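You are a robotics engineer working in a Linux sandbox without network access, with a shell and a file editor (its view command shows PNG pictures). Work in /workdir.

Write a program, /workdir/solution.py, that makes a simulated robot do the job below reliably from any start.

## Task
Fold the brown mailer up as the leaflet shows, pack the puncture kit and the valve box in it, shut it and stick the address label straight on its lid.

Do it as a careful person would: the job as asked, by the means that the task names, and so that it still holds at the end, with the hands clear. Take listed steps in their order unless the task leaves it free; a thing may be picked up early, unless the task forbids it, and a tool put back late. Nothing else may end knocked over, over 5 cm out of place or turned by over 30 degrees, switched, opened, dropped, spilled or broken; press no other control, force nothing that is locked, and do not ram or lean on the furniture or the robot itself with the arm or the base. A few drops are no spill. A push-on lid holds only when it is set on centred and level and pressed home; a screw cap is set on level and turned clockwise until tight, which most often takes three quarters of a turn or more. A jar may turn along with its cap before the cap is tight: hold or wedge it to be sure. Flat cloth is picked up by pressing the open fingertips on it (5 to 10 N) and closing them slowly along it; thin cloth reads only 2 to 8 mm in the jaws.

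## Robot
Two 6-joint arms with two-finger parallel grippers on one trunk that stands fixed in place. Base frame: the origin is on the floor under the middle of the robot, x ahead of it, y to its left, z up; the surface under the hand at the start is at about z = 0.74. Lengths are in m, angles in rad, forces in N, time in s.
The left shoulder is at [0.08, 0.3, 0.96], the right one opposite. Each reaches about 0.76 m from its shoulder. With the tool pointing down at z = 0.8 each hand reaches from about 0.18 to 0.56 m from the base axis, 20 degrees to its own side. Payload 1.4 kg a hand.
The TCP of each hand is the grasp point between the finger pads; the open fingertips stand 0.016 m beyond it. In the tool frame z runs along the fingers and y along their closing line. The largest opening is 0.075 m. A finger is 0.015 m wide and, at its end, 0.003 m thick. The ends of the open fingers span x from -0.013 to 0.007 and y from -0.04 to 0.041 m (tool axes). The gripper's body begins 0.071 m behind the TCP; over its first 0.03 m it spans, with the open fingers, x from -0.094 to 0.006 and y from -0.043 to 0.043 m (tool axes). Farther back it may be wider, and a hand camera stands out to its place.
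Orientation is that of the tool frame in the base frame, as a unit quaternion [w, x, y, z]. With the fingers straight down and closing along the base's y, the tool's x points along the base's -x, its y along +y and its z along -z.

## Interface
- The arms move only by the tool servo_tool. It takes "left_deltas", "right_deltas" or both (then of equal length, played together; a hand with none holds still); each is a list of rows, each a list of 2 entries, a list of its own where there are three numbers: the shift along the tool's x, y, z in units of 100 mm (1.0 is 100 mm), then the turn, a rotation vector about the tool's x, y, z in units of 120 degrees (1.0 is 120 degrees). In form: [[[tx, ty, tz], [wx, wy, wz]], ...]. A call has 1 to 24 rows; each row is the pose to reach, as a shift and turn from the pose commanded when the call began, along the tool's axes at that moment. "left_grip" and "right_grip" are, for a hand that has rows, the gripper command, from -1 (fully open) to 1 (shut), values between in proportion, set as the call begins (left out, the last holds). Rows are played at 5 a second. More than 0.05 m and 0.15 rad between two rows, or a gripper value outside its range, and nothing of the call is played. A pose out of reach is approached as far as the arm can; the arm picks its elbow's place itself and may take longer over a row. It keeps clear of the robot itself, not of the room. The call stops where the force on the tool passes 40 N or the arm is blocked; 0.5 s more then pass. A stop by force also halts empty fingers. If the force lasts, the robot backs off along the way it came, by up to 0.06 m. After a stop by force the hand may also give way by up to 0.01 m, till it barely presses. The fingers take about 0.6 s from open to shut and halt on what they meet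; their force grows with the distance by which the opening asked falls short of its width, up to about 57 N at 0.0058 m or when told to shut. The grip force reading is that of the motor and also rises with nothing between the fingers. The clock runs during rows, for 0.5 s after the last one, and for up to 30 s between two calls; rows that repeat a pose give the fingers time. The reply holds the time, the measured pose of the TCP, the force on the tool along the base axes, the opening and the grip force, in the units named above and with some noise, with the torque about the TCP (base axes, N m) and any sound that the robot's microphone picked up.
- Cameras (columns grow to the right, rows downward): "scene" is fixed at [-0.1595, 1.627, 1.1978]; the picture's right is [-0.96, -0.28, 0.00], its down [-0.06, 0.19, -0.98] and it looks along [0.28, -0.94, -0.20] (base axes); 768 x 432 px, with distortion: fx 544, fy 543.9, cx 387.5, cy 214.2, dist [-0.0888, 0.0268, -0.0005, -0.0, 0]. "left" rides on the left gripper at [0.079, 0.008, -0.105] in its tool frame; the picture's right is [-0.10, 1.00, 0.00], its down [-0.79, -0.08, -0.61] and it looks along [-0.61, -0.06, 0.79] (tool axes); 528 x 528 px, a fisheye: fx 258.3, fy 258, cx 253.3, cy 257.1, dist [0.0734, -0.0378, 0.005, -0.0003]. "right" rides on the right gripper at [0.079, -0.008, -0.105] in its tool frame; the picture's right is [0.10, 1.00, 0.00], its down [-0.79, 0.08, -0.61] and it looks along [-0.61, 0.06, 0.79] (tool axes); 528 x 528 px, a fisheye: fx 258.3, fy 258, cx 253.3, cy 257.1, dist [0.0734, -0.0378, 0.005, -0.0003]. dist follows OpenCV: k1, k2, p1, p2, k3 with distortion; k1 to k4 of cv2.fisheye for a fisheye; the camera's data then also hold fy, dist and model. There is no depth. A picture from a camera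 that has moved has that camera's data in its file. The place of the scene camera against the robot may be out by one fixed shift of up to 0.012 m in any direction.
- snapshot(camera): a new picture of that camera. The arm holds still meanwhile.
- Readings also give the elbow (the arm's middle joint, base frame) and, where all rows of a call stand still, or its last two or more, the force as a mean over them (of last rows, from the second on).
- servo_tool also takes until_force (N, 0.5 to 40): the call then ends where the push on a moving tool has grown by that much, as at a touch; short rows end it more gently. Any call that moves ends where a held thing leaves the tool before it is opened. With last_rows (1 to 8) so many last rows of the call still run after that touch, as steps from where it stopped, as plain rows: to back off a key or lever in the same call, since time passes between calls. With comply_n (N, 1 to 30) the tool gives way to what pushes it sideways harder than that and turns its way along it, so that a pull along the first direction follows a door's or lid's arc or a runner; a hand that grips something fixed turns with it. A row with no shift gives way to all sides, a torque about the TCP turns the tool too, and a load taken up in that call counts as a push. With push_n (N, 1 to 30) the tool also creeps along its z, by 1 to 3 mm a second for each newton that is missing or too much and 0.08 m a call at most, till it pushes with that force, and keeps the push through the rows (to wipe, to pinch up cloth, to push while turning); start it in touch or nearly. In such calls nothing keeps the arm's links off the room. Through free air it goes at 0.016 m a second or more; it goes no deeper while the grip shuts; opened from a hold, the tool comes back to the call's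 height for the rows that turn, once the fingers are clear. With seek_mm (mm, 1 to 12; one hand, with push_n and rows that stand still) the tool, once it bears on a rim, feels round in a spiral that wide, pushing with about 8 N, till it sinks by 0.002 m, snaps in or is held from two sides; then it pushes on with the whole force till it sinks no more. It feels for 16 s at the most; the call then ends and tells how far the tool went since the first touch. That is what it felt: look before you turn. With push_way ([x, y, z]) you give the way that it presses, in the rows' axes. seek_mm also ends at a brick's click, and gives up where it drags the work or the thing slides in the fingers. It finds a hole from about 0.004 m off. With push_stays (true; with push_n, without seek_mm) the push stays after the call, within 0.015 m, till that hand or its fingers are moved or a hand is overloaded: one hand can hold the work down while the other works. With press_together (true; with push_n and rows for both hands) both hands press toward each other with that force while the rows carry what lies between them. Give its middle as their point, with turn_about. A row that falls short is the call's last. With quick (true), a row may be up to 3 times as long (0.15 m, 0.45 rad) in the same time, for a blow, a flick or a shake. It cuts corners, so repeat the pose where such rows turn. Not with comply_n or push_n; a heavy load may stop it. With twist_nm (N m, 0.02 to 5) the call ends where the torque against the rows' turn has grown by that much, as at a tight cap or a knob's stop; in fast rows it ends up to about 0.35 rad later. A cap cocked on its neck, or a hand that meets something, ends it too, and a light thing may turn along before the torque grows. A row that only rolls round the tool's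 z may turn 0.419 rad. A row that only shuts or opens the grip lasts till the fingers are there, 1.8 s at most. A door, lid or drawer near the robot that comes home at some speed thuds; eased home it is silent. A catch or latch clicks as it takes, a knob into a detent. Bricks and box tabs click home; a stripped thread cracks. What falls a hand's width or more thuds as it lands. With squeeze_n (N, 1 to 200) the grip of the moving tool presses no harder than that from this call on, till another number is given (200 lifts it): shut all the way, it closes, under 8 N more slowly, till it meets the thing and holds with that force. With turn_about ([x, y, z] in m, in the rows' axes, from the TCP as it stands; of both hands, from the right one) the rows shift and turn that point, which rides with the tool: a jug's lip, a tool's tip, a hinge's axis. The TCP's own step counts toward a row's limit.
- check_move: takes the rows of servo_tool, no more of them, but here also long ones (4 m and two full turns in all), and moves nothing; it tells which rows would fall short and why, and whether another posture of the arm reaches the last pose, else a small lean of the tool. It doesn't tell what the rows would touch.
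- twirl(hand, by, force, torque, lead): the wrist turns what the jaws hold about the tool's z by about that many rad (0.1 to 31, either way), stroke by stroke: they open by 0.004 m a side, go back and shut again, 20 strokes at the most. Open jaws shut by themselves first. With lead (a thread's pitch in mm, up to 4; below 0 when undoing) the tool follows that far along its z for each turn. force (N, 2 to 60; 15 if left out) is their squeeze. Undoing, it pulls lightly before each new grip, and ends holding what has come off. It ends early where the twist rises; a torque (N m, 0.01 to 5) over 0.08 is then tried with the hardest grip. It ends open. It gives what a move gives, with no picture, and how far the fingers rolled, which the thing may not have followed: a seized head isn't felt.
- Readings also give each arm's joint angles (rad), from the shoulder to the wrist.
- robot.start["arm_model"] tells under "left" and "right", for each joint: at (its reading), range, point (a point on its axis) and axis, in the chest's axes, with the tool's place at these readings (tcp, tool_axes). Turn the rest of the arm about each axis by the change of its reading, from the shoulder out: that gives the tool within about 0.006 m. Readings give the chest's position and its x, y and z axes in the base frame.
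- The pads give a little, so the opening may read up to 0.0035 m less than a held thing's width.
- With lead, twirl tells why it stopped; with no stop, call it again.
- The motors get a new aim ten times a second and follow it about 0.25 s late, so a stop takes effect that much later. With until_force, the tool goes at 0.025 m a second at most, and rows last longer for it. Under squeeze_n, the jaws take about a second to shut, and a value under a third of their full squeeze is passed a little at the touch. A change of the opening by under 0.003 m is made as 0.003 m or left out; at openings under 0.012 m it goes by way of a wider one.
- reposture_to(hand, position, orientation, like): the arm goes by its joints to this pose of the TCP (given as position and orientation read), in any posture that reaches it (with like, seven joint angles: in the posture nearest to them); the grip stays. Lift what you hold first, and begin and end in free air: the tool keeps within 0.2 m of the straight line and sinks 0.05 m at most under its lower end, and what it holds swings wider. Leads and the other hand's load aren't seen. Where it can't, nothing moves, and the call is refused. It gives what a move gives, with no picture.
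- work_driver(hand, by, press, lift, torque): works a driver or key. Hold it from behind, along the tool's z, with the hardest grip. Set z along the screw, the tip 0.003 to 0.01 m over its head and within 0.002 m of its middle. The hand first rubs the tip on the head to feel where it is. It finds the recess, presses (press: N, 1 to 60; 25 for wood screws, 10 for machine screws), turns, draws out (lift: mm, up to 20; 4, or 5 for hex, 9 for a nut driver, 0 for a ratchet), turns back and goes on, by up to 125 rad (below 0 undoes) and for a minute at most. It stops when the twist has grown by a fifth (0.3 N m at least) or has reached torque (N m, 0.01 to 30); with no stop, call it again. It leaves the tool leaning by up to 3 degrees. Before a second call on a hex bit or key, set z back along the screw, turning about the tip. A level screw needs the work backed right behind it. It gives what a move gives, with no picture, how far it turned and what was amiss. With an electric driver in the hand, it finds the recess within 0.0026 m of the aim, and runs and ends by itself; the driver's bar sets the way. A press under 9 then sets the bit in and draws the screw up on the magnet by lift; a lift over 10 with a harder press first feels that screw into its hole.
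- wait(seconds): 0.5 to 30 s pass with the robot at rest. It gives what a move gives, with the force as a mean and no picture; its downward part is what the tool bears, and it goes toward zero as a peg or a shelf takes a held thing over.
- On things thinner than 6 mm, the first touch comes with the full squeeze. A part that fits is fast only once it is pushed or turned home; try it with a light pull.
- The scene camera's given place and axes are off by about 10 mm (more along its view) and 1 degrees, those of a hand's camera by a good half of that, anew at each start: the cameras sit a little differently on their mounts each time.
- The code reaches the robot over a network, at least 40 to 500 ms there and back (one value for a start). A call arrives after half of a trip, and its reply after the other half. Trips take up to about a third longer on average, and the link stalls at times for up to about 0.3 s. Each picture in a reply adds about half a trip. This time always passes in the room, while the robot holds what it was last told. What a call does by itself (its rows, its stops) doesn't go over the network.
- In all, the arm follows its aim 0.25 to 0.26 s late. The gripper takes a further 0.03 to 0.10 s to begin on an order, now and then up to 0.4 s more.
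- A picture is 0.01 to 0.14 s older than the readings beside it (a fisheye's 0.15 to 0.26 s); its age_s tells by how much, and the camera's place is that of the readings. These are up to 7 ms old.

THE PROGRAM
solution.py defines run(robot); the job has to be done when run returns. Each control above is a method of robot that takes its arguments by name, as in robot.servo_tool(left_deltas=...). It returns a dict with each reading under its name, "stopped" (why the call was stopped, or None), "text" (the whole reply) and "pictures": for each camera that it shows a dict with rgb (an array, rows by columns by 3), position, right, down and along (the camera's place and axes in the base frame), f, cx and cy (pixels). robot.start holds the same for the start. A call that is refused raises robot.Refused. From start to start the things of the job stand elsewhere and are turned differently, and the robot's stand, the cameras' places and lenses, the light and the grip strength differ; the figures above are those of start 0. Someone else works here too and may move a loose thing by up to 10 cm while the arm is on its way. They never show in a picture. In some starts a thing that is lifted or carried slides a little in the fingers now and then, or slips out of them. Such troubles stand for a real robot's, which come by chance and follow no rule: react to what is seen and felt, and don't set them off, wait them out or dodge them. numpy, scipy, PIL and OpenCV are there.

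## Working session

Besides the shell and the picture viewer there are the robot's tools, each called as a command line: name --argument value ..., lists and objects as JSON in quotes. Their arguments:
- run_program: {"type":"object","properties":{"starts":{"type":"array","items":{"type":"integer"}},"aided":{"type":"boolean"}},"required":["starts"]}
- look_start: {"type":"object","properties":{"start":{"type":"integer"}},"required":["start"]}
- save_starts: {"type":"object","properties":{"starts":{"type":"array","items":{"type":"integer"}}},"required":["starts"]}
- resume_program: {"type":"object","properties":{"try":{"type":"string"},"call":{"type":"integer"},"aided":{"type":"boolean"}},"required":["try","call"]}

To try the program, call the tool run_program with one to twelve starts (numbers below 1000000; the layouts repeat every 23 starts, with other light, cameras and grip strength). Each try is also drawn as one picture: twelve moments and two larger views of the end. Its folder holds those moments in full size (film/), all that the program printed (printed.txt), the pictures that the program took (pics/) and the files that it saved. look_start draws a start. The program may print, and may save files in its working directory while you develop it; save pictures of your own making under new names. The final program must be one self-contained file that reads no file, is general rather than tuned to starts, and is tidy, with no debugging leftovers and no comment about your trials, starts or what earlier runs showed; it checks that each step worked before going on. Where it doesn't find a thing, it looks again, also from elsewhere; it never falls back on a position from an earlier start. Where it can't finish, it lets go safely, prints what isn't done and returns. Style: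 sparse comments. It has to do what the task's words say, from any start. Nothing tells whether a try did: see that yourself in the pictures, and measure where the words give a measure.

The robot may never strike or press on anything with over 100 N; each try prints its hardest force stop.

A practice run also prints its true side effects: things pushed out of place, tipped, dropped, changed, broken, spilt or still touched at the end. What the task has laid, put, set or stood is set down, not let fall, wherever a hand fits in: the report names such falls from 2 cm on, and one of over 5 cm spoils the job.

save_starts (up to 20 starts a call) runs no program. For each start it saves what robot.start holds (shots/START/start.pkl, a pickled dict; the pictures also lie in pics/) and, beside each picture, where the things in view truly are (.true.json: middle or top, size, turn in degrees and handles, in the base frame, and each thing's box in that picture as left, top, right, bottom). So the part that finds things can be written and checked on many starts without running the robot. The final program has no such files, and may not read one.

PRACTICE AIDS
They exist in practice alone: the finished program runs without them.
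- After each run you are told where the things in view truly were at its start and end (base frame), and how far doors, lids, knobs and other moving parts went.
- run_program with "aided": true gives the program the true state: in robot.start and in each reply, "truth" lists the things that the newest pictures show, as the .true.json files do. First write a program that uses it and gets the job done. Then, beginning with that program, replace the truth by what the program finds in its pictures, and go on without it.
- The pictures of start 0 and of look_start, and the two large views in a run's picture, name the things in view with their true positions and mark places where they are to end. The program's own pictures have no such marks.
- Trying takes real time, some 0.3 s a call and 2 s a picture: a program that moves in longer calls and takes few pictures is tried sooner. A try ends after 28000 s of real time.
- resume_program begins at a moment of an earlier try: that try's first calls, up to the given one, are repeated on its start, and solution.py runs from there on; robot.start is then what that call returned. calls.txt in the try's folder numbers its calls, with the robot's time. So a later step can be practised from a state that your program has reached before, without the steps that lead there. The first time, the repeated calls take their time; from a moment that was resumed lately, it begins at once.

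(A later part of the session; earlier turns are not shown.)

```bash
cd /workdir && cat dev/p0_dev.py && cat dev/p2_eyes.py
```

```text
# DEV-ONLY helpers
import pickle, time
np.set_printoptions(precision=1, suppress=True, linewidth=220)
LOG = open("log.txt", "w")
REC = []
TRUTH = {}
CALLS = [0]
def log(*a): print(*a, file=LOG, flush=True)
def trace(body, arms):
    r = body.reply
    sh = E.shape if "E" in globals() else None
    for arm in arms:
        p, R = arm.pose
        RM = rz(E.x[2])
        log(CALLS[0], arm.name[0], RM.T @ (p - [E.x[0], E.x[1], TABLE]) * 1e3, "e", RM.T @ (p - arm.aim[0]) * 1e3, "F", np.round(RM.T @ arm.force), "g %.1f" % (arm.gap * 1e3), angles(r) if arm is arms[-1] else "")
    extra = [l for l in r["text"].split("\n") if not l.startswith(("time_s", "left_", "right_", "chest", "left joints", "right joints", "head pan"))]
    if extra or r["stopped"]: log("   !!", r["stopped"], extra)
TNAME = {"front wall": "front", "back wall": "back", "lid": "lid", "tuck flap": "tuck"}
for s_, e_ in (("right", "_r"), ("left", "_l")):
    for a_, b_ in (("front ear", "front_ear"), ("back ear", "back_ear"), ("outer wall", "outer"), ("wall top", "top"), ("inner wall", "inner"), ("lid wing", "wing")): TNAME[s_ + " " + a_] = b_ + e_
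LASTT = {}
def angles(r):
    out = []
    for t in r.get("truth") or []:
        if t["name"][13:] in TNAME:
            k, v = TNAME[t["name"][13:]], round(t["now"])
            if abs(LASTT.get(k, 0) - v) >= 1: out.append(f"{k}={v}"); LASTT[k] = v
        elif t["name"] in ("brown mailer", "puncture kit", "valve box", "address label"):
            v = (round(t["centre"][0] * 1e3), round(t["centre"][1] * 1e3), round(t["centre"][2] * 1e3), round(t["yaw"]), t["tilt"])
            if LASTT.get(t["name"]) != v: out.append(f"{t['name'].split()[-1]}={v}"); LASTT[t["name"]] = v
    return " ".join(out)
class Spy:
    def __init__(s, robot):
        s.robot = robot; s.start = robot.start; s.Refused = robot.Refused; s.note(robot.start)
    def note(s, r):
        for t in r.get("truth") or []: TRUTH[TNAME.get(t["name"][13:], t["name"]) if t["name"].startswith("brown") else t["name"]] = t
    def __getattr__(s, name):
        def call(**kw):
            r = getattr(s.robot, name)(**kw); CALLS[0] += 1; s.note(r)
            if name == "snapshot":
                log(CALLS[0], "snap", kw["camera"], angles(r))
            return r
        return call
def true_pose():
    t = TRUTH["brown mailer"]; return vec(t["centre"][0], t["centre"][1], rad(t["yaw"]))


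# ---------------------------------------------------------------- cameras

class View:
    """A hand camera's picture, with its fisheye model and pose."""

    def __init__(self, picture):
        self.p = np.array(picture["position"], float)
        self.R = Rotation.from_matrix(np.array([picture[k] for k in ("right", "down", "along")]).T).as_matrix()
        self.f, self.c = vec(picture["f"], picture["fy"]), vec(picture["cx"], picture["cy"])
        self.k = np.array(picture["dist"], float)
        self.rgb = cv2.GaussianBlur(np.asarray(picture["rgb"], np.float32), (0, 0), 0.7)
        self.light = self.rgb.mean(2)
        self.brown = self.rgb[..., 0] - self.rgb[..., 2]

    def stretch(self, angle):
        s = angle * angle
        return 1 + s * (self.k[0] + s * (self.k[1] + s * (self.k[2] + s * self.k[3])))

    def project(self, points):
        X = (points - self.p) @ self.R
        r = np.maximum(np.hypot(X[..., 0], X[..., 1]), 1e-12)
        angle = np.minimum(np.arctan2(r, X[..., 2]), 1.7)
        return X[..., :2] * (angle * self.stretch(angle) / r)[..., None] * self.f + self.c

    def rays(self, pixels):
        m = (pixels - self.c) / self.f
        d = np.maximum(norm(m), 1e-9)
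        angle = d
        for _ in range(6):
            angle = d / self.stretch(angle)
        return np.concatenate([m * (np.sin(angle) / d)[..., None], np.cos(angle)[..., None]], -1) @ self.R.T

    def on_level(self, pixels, z):
        d = self.rays(pixels)
        return self.p + d * ((z - self.p[2]) / np.minimum(d[..., 2], -1e-3))[..., None]

    def inside(self, pixels):
        size = vec(*self.light.shape[::-1])
        return (norm((pixels - self.c) / self.f) < 1.13) & np.all((pixels > 2) & (pixels < size - 3), -1)

    def sample(self, image, pixels):
        return map_coordinates(image, [pixels[..., 1], pixels[..., 0]], order=1)


# ---------------------------------------------------------------- the mailer's shape

CARD = 3.0


def blank_panels():
    """name: (parent, point on the crease, its axis, outline), in mm on the flat blank."""
    def both(half):
        return half + [(-x, y) for x, y in half[::-1]]

    panels = {
        "base": (None, None, None, both([(83.2, -61.5), (83.2, 61.5)])),
        "front": ("base", (0, -61.5), (-1, 0), both([(12, -116.5), (80, -116.5), (80, -61.5)])),
        "back": ("base", (0, 61.5), (1, 0), both([(80, 61.5), (80, 116.5)])),
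        "lid": ("back", (0, 116.5), (1, 0), both([(72.5, 116.5), (72.5, 236.2)])),
        "tuck": ("lid", (0, 236.2), (1, 0), both([(68, 236.2), (68, 266), (62.3, 278.4), (50, 283.8)])),
    }
    ear = [(80, 64), (136.7, 64), (136.7, 100.5), (111, 112.8), (80, 114.8)]
    sides = {
        "front_ear": ("front", 80, [(x, -y) for x, y in ear[::-1]]),
        "back_ear": ("back", 80, ear),
        "outer": ("base", 83.2, [(83.2, -61.5), (138.3, -61.5), (138.3, 61.5), (83.2, 61.5)]),
        "top": ("outer", 138.3, [(138.3, -59.5), (145.1, -59.2), (145.1, 59.2), (138.3, 59.5)]),
        "inner": ("top", 145.1, [(145.1, -59.2), (198.6, -56.5), (198.6, 56.5), (145.1, 59.2)]),
        "wing": ("lid", 72, [(72, 120), (82, 124), (94, 132.3), (106.8, 149), (117.8, 170), (118, 213), (72, 229.3)]),
    }
    for s, end in ((1, "_r"), (-1, "_l")):
        for name, (parent, x, outline) in sides.items():
            panels[name + end] = (parent + end * (parent in sides), (s * x, 0), (0, -s),
                                  [(s * x, y) for x, y in outline[::s]])
    return panels


PANELS = blank_panels()
NAMES = list(PANELS)
INDEX = {name: k for k, name in enumerate(NAMES)}
PARENT = [INDEX.get(PANELS[name][0]) for name in NAMES]
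OUTLINES = [np.array(PANELS[name][3]) * MM for name in NAMES]
MOVES_WITH = np.eye(len(NAMES), dtype=bool)
for _k, _parent in enumerate(PARENT[1:], 1):
    MOVES_WITH[_k] |= MOVES_WITH[_parent]
SLOTS = [vec(x, y, 0) * MM for x in (-77.6, 77.6) for y in (-31.5, 31.5)]


def edge_samples():
    panel, points, outward = [], [], []
    for k, outline in enumerate(OUTLINES):
        for a, b in zip(outline, np.roll(outline, -1, 0)):
            notch = NAMES[k] == "front" and abs(a[0] + b[0]) < MM and abs(a[0]) < 20 * MM
            count = 0 if notch else int(norm(b - a) / (5 * MM))
            for t in (np.arange(count) + 0.5) / max(count, 1):
                panel.append(k)
                points.append([*(a + t * (b - a)), 0])
                outward.append(unit(vec(b[1] - a[1], a[0] - b[0], 0)))
    return np.array(panel), np.array(points), np.array(outward)


EDGE_PANEL, EDGE_POINT, EDGE_OUT = edge_samples()


class Shape:
    """The mailer at state (x, y, yaw, crease angles): a rigid pose for the mid-plane of each panel."""

    def __init__(self, state):
        self.state = state
        self.R, self.t = [rz(state[2])], [vec(state[0], state[1], TABLE + CARD / 2 * MM)]
        self.pivot, self.axis = [self.t[0]], [UP]
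        for k, name in enumerate(NAMES[1:], 1):
            R, t = self.R[PARENT[k]], self.t[PARENT[k]]
            point, axis = vec(*PANELS[name][1], 0) * MM, vec(*PANELS[name][2], 0)
            turned = R @ rot(axis * state[2 + k])
            self.R.append(turned)
            self.t.append(t + R @ point - turned @ point)
            self.pivot.append(t + R @ point)
            self.axis.append(R @ axis)
        self.R, self.t, self.pivot, self.axis = map(np.array, (self.R, self.t, self.pivot, self.axis))

    def at(self, name, x, y, z=0.0):
        return self.t[INDEX[name]] + self.R[INDEX[name]] @ vec(x, y, z) * MM

    def first_hit(self, origin, rays):
        """Distance to, and number of, the first panel on each ray (-1 for none)."""
        best, which = np.full(len(rays), np.inf), np.full(len(rays), -1)
        for k, outline in enumerate(OUTLINES):
            o, d = (origin - self.t[k]) @ self.R[k], rays @ self.R[k]
            reach = -o[2] / np.where(np.abs(d[:, 2]) < 1e-9, 1e-9, d[:, 2])
            hit = o[:2] + reach[:, None] * d[:, :2]
            along = np.roll(outline, -1, 0) - outline
            normal = np.c_[along[:, 1], -along[:, 0]]
            ok = (reach > 0) & (reach < best) & np.all(hit @ normal.T <= (outline * normal).sum(1) + 1e-12, 1)
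            best[ok], which[ok] = reach[ok], k
        return best, which

    def edges(self, view):
        """Visible edge points: sample numbers, places, pixels, outward image normals, and the panel behind."""
        R = self.R[EDGE_PANEL]
        points = np.einsum("nij,nj->ni", R, EDGE_POINT) + self.t[EDGE_PANEL]
        out, up = np.einsum("nij,nj->ni", R, EDGE_OUT), R[:, :, 2]
        sight = unit(points - view.p)
        across = unit(np.cross(np.cross(out, up), sight))
        across *= np.where((across * out).sum(1) < 0, -1, 1)[:, None]
        reach, _ = self.first_hit(view.p, sight)
        seen = reach > norm(points - view.p) - 4 * MM
        points = points + up * np.sign((across * up).sum(1))[:, None] * CARD / 2 * MM
        pixels = view.project(points)
        along = view.project(points + np.cross(out, up) * MM) - pixels
        normal = unit(np.c_[along[:, 1], -along[:, 0]])
        normal *= np.sign(((view.project(points + across * MM) - pixels) * normal).sum(1))[:, None]
        k = np.flatnonzero(seen & view.inside(pixels) & (norm(along) > 0.2))
        behind = self.first_hit(view.p, view.rays(pixels[k] + 2 * normal[k]))[1]
        further = self.first_hit(view.p, view.rays(pixels[k] + 7 * normal[k]))[1]
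        return k, points[k], pixels[k], normal[k], np.where(behind < 0, further, behind)

    def motion(self, points, panels):
        """How points on the given panels move with the state."""
        swing = np.cross(self.axis[None], points[:, None] - self.pivot[None]) * MOVES_WITH[panels][..., None]
        return np.concatenate([np.broadcast_to(np.eye(3)[:2], (len(points), 2, 3)), swing], 1)


# ---------------------------------------------------------------- estimating

STATE = 2 + len(NAMES)
CAL = len(CAL_MEAN)
PLAY_SD = vec(1.5, 1.5, 1.5, 2.5, 2.5, 4) * 1e-3


def peak(score, steps):
    """Sub-step place and height of each row's maximum."""
    rows, k = np.arange(len(score)), np.clip(score.argmax(1), 1, score.shape[1] - 2)
    a, b, c = score[rows, k - 1], score[rows, k], score[rows, k + 1]
    return steps[k] + (steps[1] - steps[0]) * np.clip((a - c) / np.minimum(2 * (a - 2 * b + c), -1e-6), -1, 1), b


class Eyes:
    """One Gaussian belief over the mailer's state and both arms' calibration, refined by every picture."""

    def __init__(self, body):
        self.body = body
        self.x = np.r_[np.zeros(STATE), CAL_MEAN, CAL_MEAN]
        self.P = np.diag(np.r_[np.full(STATE, 1e-4), CAL_SD, CAL_SD] ** 2)

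    @property
    def shape(self):
        return Shape(self.x[:STATE])

    def cal_slice(self, arm):
        start = STATE + CAL * (arm.side < 0)
        return slice(start, start + CAL)

    def doubt(self, k, sd, value=None):
        self.P[k, :] = self.P[:, k] = 0
        self.P[k, k] = sd ** 2
        if value is not None:
            self.x[k] = value

    def expect(self, sd=8, **angles):
        for name, angle in angles.items():
            self.doubt(2 + INDEX[name], rad(sd), None if angle is None else rad(angle))

    def moved(self, shift=3 * MM, turn=2, pose=(None,) * 3):
        for k, sd in enumerate((shift, shift, rad(turn))):
            self.doubt(k, sd, pose[k])

    def angle(self, name):
        return deg(self.x[2 + INDEX[name]])

    def view(self, arm, picture=None):
        view = View(picture or self.body.robot.snapshot(camera=arm.name)["pictures"][arm.name])
        R = view.R @ arm.mount[1].T
        view.arm, view.way, view.gap = arm, arm.way.copy(), arm.gap
        view.q = inverse(arm.side, view.p - R @ arm.mount[0], R)
        view.p, view.R = self.camera(view, arm.cal, np.zeros(6))
        return view

    def camera(self, view, cal, play):
        arm = view.arm
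        tip, R = forward(arm.side, view.q + arm.slack(view.q, view.way, cal) + play)
        return tip + R @ (arm.mount[0] + cal[18:21]), R @ rot(cal[21:24]) @ arm.mount[1]

    def camera_motion(self, view):
        """How the camera shifts and turns with the calibration and with the joints' play."""
        points, axes = joint_axes(view.arm.side, view.q)
        joints = np.c_[np.cross(axes, view.p - points), axes].T
        R, none = view.R @ view.arm.mount[1].T, np.zeros((3, 3))
        sag = gravity_torque(view.arm.side, view.q)
        return np.hstack([joints, -joints * sag, -joints * view.way, np.vstack([R, none]), np.vstack([none, R])]), joints

    def outline_matches(self, view, shape, reach):
        """Points of the outline against the background, and the pixels where the picture has them."""
        k, points, pixels, normal, behind = shape.edges(view)
        free = behind < 0
        k, points, pixels, normal = k[free], points[free], pixels[free], normal[free]
        steps = np.arange(-reach - 3, reach + 3.1, 0.5)
        line = pixels[:, None] + normal[:, None] * steps[None, :, None]
        brown, light = view.sample(view.brown, line), view.sample(view.light, line)
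        tint = brown / (light + 8)
        card = (tint[:, :-12] > 0.3) & (light[:, :-12] > 45) & (tint[:, 12:] < 0.6 * tint[:, :-12])
        score = np.where(card & (light[:, 12:] > 0.45 * light[:, :-12]), brown[:, 4:-8] - brown[:, 8:-4], 0)
        offset, height = peak(score * np.exp(-0.5 * (steps[6:-6] / (1.5 * reach)) ** 2), steps[6:-6])
        ok = height > 8
        return EDGE_PANEL[k][ok], points[ok], normal[ok], (pixels + normal * offset[:, None])[ok]

    def fit(self, views, reaches=(12, 8, 5, 3, 3)):
        """Refine the belief so that the model's edges lie on those in the views."""
        n = len(self.x)
        prior = np.r_[self.x, np.zeros(6 * len(views))]
        info = np.diag(np.r_[np.zeros(n), np.tile(PLAY_SD ** -2, len(views))])
        info[:n, :n] = np.linalg.inv(self.P)
        x = prior.copy()

        def place(i, view):
            view.p, view.R = self.camera(view, x[self.cal_slice(view.arm)], x[n + 6 * i:n + 6 * i + 6])

        for reach in reaches:
            shape, found = Shape(x[:STATE]), []
            for i, view in enumerate(views):
                place(i, view)
                panels, points, normal, target = self.outline_matches(view, shape, reach)
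                found.append((panels, np.einsum("nji,nj->ni", shape.R[panels], points - shape.t[panels]), normal, target))
            for _ in range(3):
                shape, H, g, errors = Shape(x[:STATE]), info.copy(), info @ (x - prior), []
                for i, (view, (panels, local, normal, target)) in enumerate(zip(views, found)):
                    place(i, view)
                    points = np.einsum("nij,nj->ni", shape.R[panels], local) + shape.t[panels]
                    error = ((view.project(points) - target) * normal).sum(1)
                    slope = np.stack([((view.project(points + d) - target) * normal).sum(1) - error
                                      for d in np.eye(3) * 1e-5], 1) / 1e-5
                    by_camera = -np.c_[slope, np.cross(points - view.p, slope)]
                    by_cal, by_play = self.camera_motion(view)
                    J = np.zeros((len(points), len(x)))
                    J[:, :STATE] = np.einsum("nkj,nj->nk", shape.motion(points, panels), slope)
                    J[:, self.cal_slice(view.arm)] = by_camera @ by_cal
                    J[:, n + 6 * i:n + 6 * i + 6] = by_camera @ by_play
                    scale = np.hypot(reach / 5, 0.4 * MM * norm(slope))
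                    weight = 1 / (1 + (error / scale) ** 2) / (2 * scale) ** 2
                    H += J.T @ (J * weight[:, None])
                    g += J.T @ (weight * error)
                    errors.append(error / scale)
                x -= np.linalg.solve(H, g)
        for i, view in enumerate(views):
            place(i, view)
        self.x, self.P = x[:n], np.linalg.inv(H)[:n, :n]
        for arm in self.body.arms:
            self.body.rebase(arm, self.x[self.cal_slice(arm)].copy())
        return int((np.abs(np.concatenate(errors)) < 1.5).sum())
```

```bash
cd /workdir && cat dev/p3_room.py && cat dev/x_common.py && cat dev/e7.py && cat dev/show.py
```

```text
# ---------------------------------------------------------------- keeping clear

# Balls (x, y, z, radius) in mm from the fingertip, in the tool's axes.
FINGER_BALLS = vec((0, 2, -4, 4), (0, 3, -15, 6), (-10, 3, -22, 6), (-2, 6, -32, 8), (-20, 5, -36, 7), (-4, 10, -50, 10),
                   (-22, 9, -52, 9), (-40, 6, -50, 8), (-6, 13, -72, 13), (-30, 13, -72, 13), (-55, 10, -70, 11),
                   (-72, 8, -72, 9), (-87, 6, -76, 7))
BODY_BALLS = vec(*[(x, y, -102, 16) for x in (-79, -56, -32, -9) for y in (-28, 0, 28)],
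                 (0, 0, -141, 11), (30, 0, -139, 13), (60, 0, -137, 14), (91, 0, -135, 22),
                 (-44, 0, -135, 29), (-44, 0, -160, 29), (-44, 0, -185, 29))
RADII = np.r_[FINGER_BALLS[:, 3], FINGER_BALLS[:, 3], BODY_BALLS[:, 3], 33, 33, 34, [36] * 7] * MM
FINGERS = 2 * len(FINGER_BALLS)
LINK = np.arange(len(RADII)) >= FINGERS + len(BODY_BALLS) - 4
# The robot keeps its own links farther apart than it does its hands.
KEEP_OFF = 0.014 * LINK
WIDE = 0.075


def balls(side, q, gap):
    """Centres of the balls that cover a hand and its forearm."""
    points, axes, R = chain(side, q)
    finger = FINGER_BALLS[:, :3] * MM + vec(0, gap / 2, 0)
    local = np.vstack([finger, finger * vec(1, -1, 1), BODY_BALLS[:, :3] * MM]) + HAND
    elbow, knuckle, wrist = (points[..., k, None, :] for k in (2, 3, 4))
    return np.concatenate([wrist + local @ np.swapaxes(R, -1, -2),
                           wrist - side * axes[..., 4, None, :] * vec([0.045], [0.062]), (wrist + knuckle) / 2,
                           knuckle + (elbow - knuckle) * np.linspace(0, 1, 7)[:, None]], -2)


class Block:
    """An upright box."""

    def __init__(self, x, y, yaw, size, floor=TABLE):
        self.centre, self.yaw, self.half = vec(x, y, floor + size[2] / 2), yaw, vec(*size) / 2

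    def distance(self, points):
        return norm(np.maximum(np.abs((points - self.centre) @ rz(self.yaw)) - self.half, 0))


SHELF = Block(0, 0, 0, (0.3, 0.84, 0.063), 0.83)


def card_distance(shape, points, without=()):
    best = np.full(points.shape[:-1], np.inf)
    for k, outline in enumerate(OUTLINES):
        if NAMES[k] not in without:
            local = (points - shape.t[k]) @ shape.R[k]
            along = unit(np.roll(outline, -1, 0) - outline)
            normal = np.c_[along[:, 1], -along[:, 0]]
            beyond = (local[..., :2] @ normal.T - (outline * normal).sum(1)).max(-1)
            best = np.minimum(best, np.hypot(np.maximum(beyond, 0), local[..., 2]))
    return best - CARD / 2 * MM


def apart(a, b):
    """Least room between two arms' balls; b may hold several poses."""
    pad = RADII + KEEP_OFF
    b = b.reshape(-1, 3)
    squares = (a * a).sum(-1)[..., None] + (b * b).sum(-1) - 2 * a @ b.T
    return (np.sqrt(np.maximum(squares, 0)) - pad[:, None] - np.resize(pad, len(b))).min((-1, -2))


class Room:
    """What the arms must stay clear of, and ways round it."""

    def __init__(self, body, eyes):
        self.body, self.eyes = body, eyes
        self.blocks = {}

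    def other(self, arm):
        return self.body.arms[arm.side > 0]

    def standing(self, arm):
        return balls(arm.side, inverse(arm.side, *arm.aim), arm.gap)

    def free(self, centres, without=()):
        """Room between the balls and everything but the mailer, the other arm and, for fingers, the table."""
        room = SHELF.distance(centres) - 0.012
        room[..., FINGERS:] = np.minimum(room, centres[..., 2] - TABLE)[..., FINGERS:]
        for name, block in self.blocks.items():
            if name not in without:
                room = np.minimum(room, block.distance(centres))
        return (room - RADII).min(-1)

    def clearance(self, arm, q, gap, without=()):
        centres = balls(arm.side, q, gap)
        near = np.minimum(card_distance(self.eyes.shape, centres, without), centres[..., 2] - TABLE) - RADII
        return np.minimum.reduce([near.min(-1), self.free(centres, without), apart(centres, self.standing(self.other(arm)))])

    def home(self, arm):
        return vec(0.27, 0.34 * arm.side, 0.97), DOWN

    def route(self, arm, goal, gap, without=(), margin=0.018):
        """Joint angles along a short way to the goal that keeps clear; it may be tight only near its ends."""
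        side, poses = arm.side, [arm.aim, goal, self.home(arm)]
        for (tip, R), length in product(poses[:2], (0.03, 0.07, 0.13, 0.22)):
            back = unit((foot(side) - tip) * vec(1, 1, 0))
            for way in (UP, -R[:, 2], unit(UP + back), unit(UP - self.eyes.shape.R[0][:, 1])):
                poses.append((tip + length * way, R))
            poses.append((tip + length * UP + 0.3 * length * back, tool(np.arctan2(-back[1], -back[0]), rad(25))))
        nodes = np.array([inverse(side, *pose) for pose in poses])
        nodes = np.vstack([nodes[:2], nodes[2:][leeway(nodes[2:]) > 0.03]])
        ends = balls(side, nodes[:2], gap)
        tight = self.clearance(arm, nodes[:2], gap, without) - 1.5 * MM
        marks = balls(side, nodes, gap)[:, [0, FINGERS - 1, FINGERS + 15, -10]]
        lengths = norm(marks[:, None] - marks[None]).max(-1) + 0.02 * norm(nodes[:, None] - nodes[None])

        def steps(i, j):
            return nodes[i] + np.linspace(0, 1, int(lengths[i, j] / 0.008) + 2)[1:, None] * (nodes[j] - nodes[i])

        def lack(i, j):
            q = steps(i, j)
            gone = norm(balls(side, q, gap)[:, None, :FINGERS] - ends[None, :, :FINGERS]).max(-1)
            needed = np.minimum(margin, (tight + 0.12 * gone).min(1))
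            return max(0, (needed - self.clearance(arm, q, gap, without)).max())

        queue, reached = [(0, 0, False, [0])], set()
        while True:
            _, cost, checked, way = heappop(queue)
            if way[-1] in reached:
                continue
            if not checked and len(way) > 1:
                cost += 100 * lack(*way[-2:])
                heappush(queue, (cost + lengths[way[-1], 1], cost, True, way))
                continue
            if way[-1] == 1:
                log("   route", way, "cost %.2f" % cost, "tight", tight * 1e3)  # DEV
                return np.vstack([steps(i, j) for i, j in zip(way, way[1:])])
            reached.add(way[-1])
            for j in set(range(len(nodes))) - reached:
                onward = cost + lengths[way[-1], j] + 0.02
                heappush(queue, (onward + lengths[j, 1], onward, False, way + [j]))

    def go(self, arm, tip, R, gap=None, without=(), speed=0.14):
        """Take the hand to a pose through free air, opening it to gap on the way."""
        gap = arm.gap if gap is None else gap
        way = self.route(arm, (tip, R), gap, without)
        self.body.play({arm: list(zip(*forward(arm.side, way)))}, speed, {arm: 1 - 2 * gap / WIDE})


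def tool(heading=0.0, pitch=0.0, lean=0.0):
    """Fingers down, the gripper's bulge toward heading; pitch swings the fingertips that way, lean to its left."""
    return rz(heading) @ rx(lean) @ ry(-pitch) @ DOWN
def M(x,y,z=0): return E.shape.at("base",x,y,z-CARD/2)
def MR(): return rz(E.x[2]+np.pi/2)
def look(arm,reaches=(12,8,5,3,3)):
    v=E.view(arm); n=E.fit([v],reaches); log('  fit',n,E.x[:2]*1e3,deg(E.x[2]),'tipM',rz(-E.x[2])@(arm.tip-M(0,0))*1e3); return v
def tool(heading=0,pitch=0,lean=0): return rz(rad(heading))@rx(rad(lean))@ry(rad(-pitch))@DOWN
def calibrate():
    E.moved(3*MM,1,true_pose())
    views=[E.view(a,B.robot.start['pictures'][a.name]) for a in B.arms]
    E.fit(views,(30,22,16,10,6,4,3))
    for a,o in ((B.right,B.left),(B.left,B.right)):
        s=a.side
        B.move(o,vec(0.3,0.36*o.side,0.95),DOWN,grip=1)
        for d,h,p,l in (((0.03,0.04,0.17),-20,5,0),((0.05,0.08,0.1),-70,15,0),((0,0.05,0.09),20,20,-20),((0,0.02,0.05),-40,20,0)):
            t=M(0,0)+vec(d[0],s*d[1],d[2]); Rt=tool(s*h,p,s*l)
            while not a.reaches(t,Rt): t=t+0.01*unit(vec(0.25,s*0.3,t[2])-t)
            B.move(a,t,Rt,grip=1)
            look(a,(20,14,8,5,3,3))
        B.shift(a,vec(0,0,0.1))
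    log(deg(B.left.cal[:6]),B.left.cal[18:21]*1e3,deg(B.right.cal[:6]),B.right.cal[18:21]*1e3)
def run(robot):
    global B,E
    B=Body(Spy(robot)); E=Eyes(B)
    main()
def main():
    calibrate()
    L,R=B.left,B.right
    def T(lean): return MR()@tool(0,0,-lean)
    def pad(p,Rt,g=0.0375): return p-Rt@[0,g,0],Rt
    B.play({L:[pad(M(-215,0,50),T(12))],R:[(M(70,0,100),MR()@tool(0,0,40))]},grips={L:-1})
    B.move(R,M(70,0,12),speed=0.06); B.settle(R); look(R)
    B.move(R,M(70,0,3),speed=0.02); B.move(R,M(70,0,3),push=(0,0,-12),speed=0.02); E.moved(); look(R)
    u=MR()@[0,-1,0]
    # left front ear
    y=-80
    B.play({L:[pad(M(-146,y,50),T(12)),pad(M(-146,y,10),T(12))]},speed=0.05); B.settle(L); look(L)
    B.move(L,*pad(M(-141,y,0),T(12)),speed=0.02); B.shift(L,0,push=(0,0,-1.5),speed=0.02)
    B.move(L,*pad(M(-136.7,y,0),T(12)),push=u*8+[0,0,-1],speed=0.01); E.view(L)
    def way(a,F):
        c,s=np.cos(rad(a)),np.sin(rad(a))
        return (*pad(M(-80-56.7*c,y,56.7*s),T(12)),(u*c-UP*s)*F)
    for aa in ((5,10,15),(20,25,30)):
        B.play({L:[way(a,8 if a<35 else 5) for a in aa]},speed=0.04)
    E.view(L)
    B.play({L:[pad(M(-146,y,25),T(12)),pad(M(-146,y,8),T(35))]},speed=0.05); B.settle(L); E.view(L)
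    B.move(L,*pad(M(-143,y,0.5),T(35)),speed=0.02)
    B.move(L,*pad(M(-130,y,1),T(35)),speed=0.02); E.view(L)
    B.move(L,*pad(M(-118,y,12),T(35)),speed=0.02); E.view(L)
    def back(): B.move(L,*pad(M(-120,y,12),T(35)),speed=0.05); log('released')
    B.move(L,*pad(M(-68,y,30),T(35)),speed=0.04); back()
    B.move(L,*pad(M(-68,y,30),T(35)),speed=0.04); B.robot.wait(seconds=30); B.robot.wait(seconds=30); B.shift(L,0); back()
    B.play({L:[pad(M(-68,y,30),T(35)),pad(M(-50,y,28),T(25)),pad(M(-40,y,15),T(15))]},speed=0.04)
    B.move(L,*pad(M(-40,y,8),T(15)),speed=0.02); E.view(L)
    B.move(L,*pad(M(-40,y,6),T(15)),push=(0,0,-4),speed=0.02); E.view(L)
    B.play({L:[pad(M(-50,y,28),T(25)),pad(M(-68,y,30),T(35))]},speed=0.04); back(); E.view(L)
    B.play({L:[pad(M(-68,y,30),T(35)),pad(M(-50,y,28),T(25)),pad(M(-40,y,15),T(15))]},speed=0.04)
    B.move(L,*pad(M(-40,y,6),T(15)),push=(0,0,-15),speed=0.02); E.view(L)
    B.move(L,*pad(M(-70,y,6),T(15)),push=(0,0,-15),speed=0.02); E.view(L)
    B.play({L:[pad(M(-60,y,28),T(25)),pad(M(-68,y,30),T(35))]},speed=0.04); back(); E.view(L)
import sys,glob,cv2,numpy as np,os
def last(): return sorted(glob.glob('/workdir/runs/*'),key=lambda d:int(os.path.basename(d).split('_')[0]))[-1]
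if __name__=='__main__':
    # show.py [run] [first] [last] [cols] [size]
    a=sys.argv[1:]+[None]*5
    d=last() if a[0] in (None,'-') else glob.glob(f'/workdir/runs/{int(a[0]):03d}_*')[0]
    fs=[f for f in sorted(glob.glob(d+'/pics/*.png')) if not os.path.basename(f).startswith('000')]
    fs=fs[int(a[1] or 0):int(a[2]) if a[2] not in (None,'-') else None]; cols=int(a[3] or 4); S=int(a[4] or 440)
    ims=[]
    for f in fs:
        im=cv2.imread(f)
        if 'scene' in f:
            im=im[:,120:552]
        else: im=im[::-1,::-1]
        im=cv2.resize(im,(S,S),interpolation=cv2.INTER_AREA); cv2.putText(im,os.path.basename(f)[:-4],(3,16),0,0.55,(0,255,255),1); ims.append(im)
    while len(ims)%cols: ims.append(ims[0]*0)
    cv2.imwrite('/workdir/tmp/a.png',np.vstack([np.hstack(ims[i:i+cols]) for i in range(0,len(ims),cols)]))
    print(d,len(fs))
```

View /workdir/start0/pics/000_scene.png

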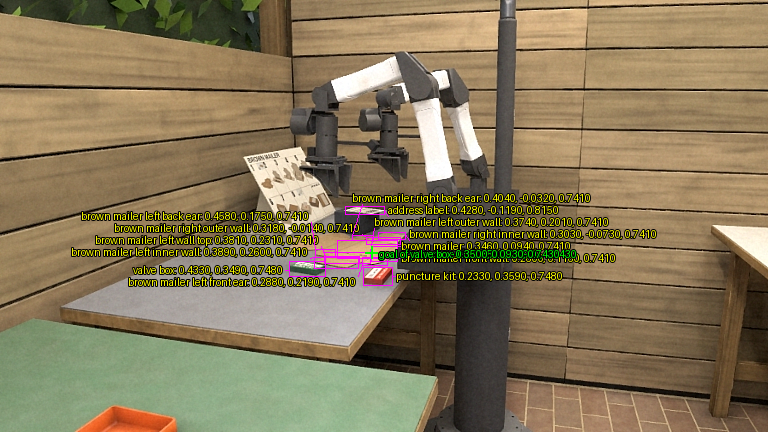

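look_start --start 13

```text
time_s: 0.0
left_position: [0.319, 0.2346, 0.9554]
left_orientation: [0.004, 0.001, 1.0, 0.002]
left_force: [0.0, 1.1, -0.8]
left_torque: [0.02, -0.01, -0.01]
left_finger_gap: 0.0751
left_grasp_force: 0.0
left_joint angles: [0.215, 0.141, 0.0, 1.77, 1.223, 1.576, 0.215]
left_elbow: [0.1161, 0.288, 1.221]
right_position: [0.3124, -0.1152, 0.9559]
right_orientation: [0.001, -0.001, 1.0, 0.005]
right_force: [0.3, 0.1, 0.2]
right_torque: [0.0, -0.04, 0.03]
right_finger_gap: 0.0751
right_grasp_force: 0.0
right_joint angles: [0.553, 0.291, 0.0, 1.585, 1.258, 1.562, 0.552]
right_elbow: [0.141, -0.2501, 1.2129]
chest position: [-0.0001, -0.0001, 0.96]
chest axes: [[1.0, 0.0, 0.0], [0.0, 1.0, 0.0], [0.0, 0.0, 1.0]]
pictures: runs/017_start13/pics/000_scene.png, runs/017_start13/pics/000_right.png, runs/017_start13/pics/000_left.png
```

```bash
cd /workdir && ls runs && ls runs/016_start6 runs/016_start6/pics && ls tmp && cat dev/geo.py
```

```text
002_start1
003_start0
004_start0
005_start1
006_start10
006_start4
007_start6
008_start6
009_start6
010_start6
011_start6
012_start6
013_start6
014_start6
015_start6
016_start6
017_start13
runs/016_start6:
calls.txt
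film
film.png
log.txt
pics
printed.txt
probe.pkl
solution.py

runs/016_start6/pics:
000_left.json
000_left.png
000_right.json
000_right.png
000_scene.json
000_scene.png
a.png
b.png
blank.png
cams.pkl
log.txt
m0.png
m12.png
m16.png
m4.png
m8.png
scenes.png
import numpy as np, cv2, json, pickle
from scipy.spatial.transform import Rotation as Rot
def q2R(q): return Rot.from_quat([q[1],q[2],q[3],q[0]]).as_matrix()
DOWN=np.diag([-1.,1,-1])
def Rz(a): return Rot.from_euler('z',a,degrees=True).as_matrix()
def Ry(a): return Rot.from_euler('y',a,degrees=True).as_matrix()
def Rx(a): return Rot.from_euler('x',a,degrees=True).as_matrix()
class Cam:
    def __init__(s,j):
        s.p=np.array(j['position'],float); R=np.array([j['right'],j['down'],j['along']],float).T
        u,_,v=np.linalg.svd(R); s.R=u@v
        s.f=np.array([j['f'],j.get('fy',j['f'])]); s.c=np.array([j['cx'],j['cy']]); s.k=np.array(j['dist'],float); s.model=j['model']
    def proj(s,P):
        X=(np.atleast_2d(P)-s.p)@s.R
        if s.model=='fisheye':
            r=np.hypot(X[:,0],X[:,1]); th=np.arctan2(r,X[:,2]); t2=th*th
            d=th*(1+t2*(s.k[0]+t2*(s.k[1]+t2*(s.k[2]+t2*s.k[3]))))
            return X[:,:2]*(d/np.maximum(r,1e-12))[:,None]*s.f+s.c
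        K=np.array([[s.f[0],0,s.c[0]],[0,s.f[1],s.c[1]],[0,0,1]])
        return cv2.projectPoints(X,np.zeros(3),np.zeros(3),K,s.k)[0][:,0]
    def ray(s,uv):
        m=(np.atleast_2d(uv)-s.c)/s.f
        if s.model=='fisheye':
            d=np.hypot(m[:,0],m[:,1]); th=d.copy()
            for _ in range(12):
                t2=th*th; th=d/(1+t2*(s.k[0]+t2*(s.k[1]+t2*(s.k[2]+t2*s.k[3]))))
            v=np.c_[m*(np.sin(th)/np.maximum(d,1e-12))[:,None],np.cos(th)]
        else:
            m=cv2.undistortPoints(m.reshape(-1,1,2).astype(float),np.eye(3),s.k)[:,0]
            v=np.c_[m,np.ones(len(m))]; v/=np.linalg.norm(v,axis=1)[:,None]
        return v@s.R.T
    def onz(s,uv,z):
        v=s.ray(uv); return s.p+v*((z-s.p[2])/v[:,2])[:,None]
def load(path):
    return cv2.imread(path+'.png'),Cam(json.load(open(path+'.json')))
def warp(im,cam,o,ex,ey,w,h):
    X,Y=np.meshgrid(np.arange(w),np.arange(h))
    P=np.array(o)+X.reshape(-1,1)*np.array(ex)+Y.reshape(-1,1)*np.array(ey)
    uv=cam.proj(P).astype(np.float32).reshape(h,w,2)
    return cv2.remap(im,uv[...,0],uv[...,1],cv2.INTER_CUBIC)
def tri(rays):
    A=np.zeros((3,3)); b=np.zeros(3)
    for p,v in rays:
        M=np.eye(3)-np.outer(v,v); A+=M; b+=M@p
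    return np.linalg.solve(A,b)
```

```bash
cd /workdir && ls runs/002_start1/pics runs/003_start0/pics runs/004_start0/pics | head -60; python3 -c "
import cv2,numpy as np
a=cv2.imread('shots/13/pics/000_scene.png'); l=cv2.imread('shots/13/pics/000_left.png')[::-1,::-1]; r=cv2.imread('shots/13/pics/000_right.png')[::-1,::-1]
top=np.hstack([l,r]); a=cv2.resize(a,(1056,594))
cv2.imwrite('tmp/a.png',np.vstack([a,top]))"
```

```text
runs/002_start1/pics:
000_left.json
000_left.png
000_right.json
000_right.png
000_scene.json
000_scene.png

runs/003_start0/pics:
000_left.json
000_left.png
000_right.json
000_right.png
000_scene.json
000_scene.png
002_right.json
002_right.png
004_right.json
004_right.png
007_right.json
007_right.png
011_right.json
011_right.png
012_left.json
012_left.png

runs/004_start0/pics:
000_left.json
000_left.png
000_right.json
000_right.png
000_scene.json
000_scene.png
004_right.json
004_right.png
006_right.json
006_right.png
008_right.json
008_right.png
011_right.json
011_right.png
013_right.json
013_right.png
015_right.json
015_right.png
```

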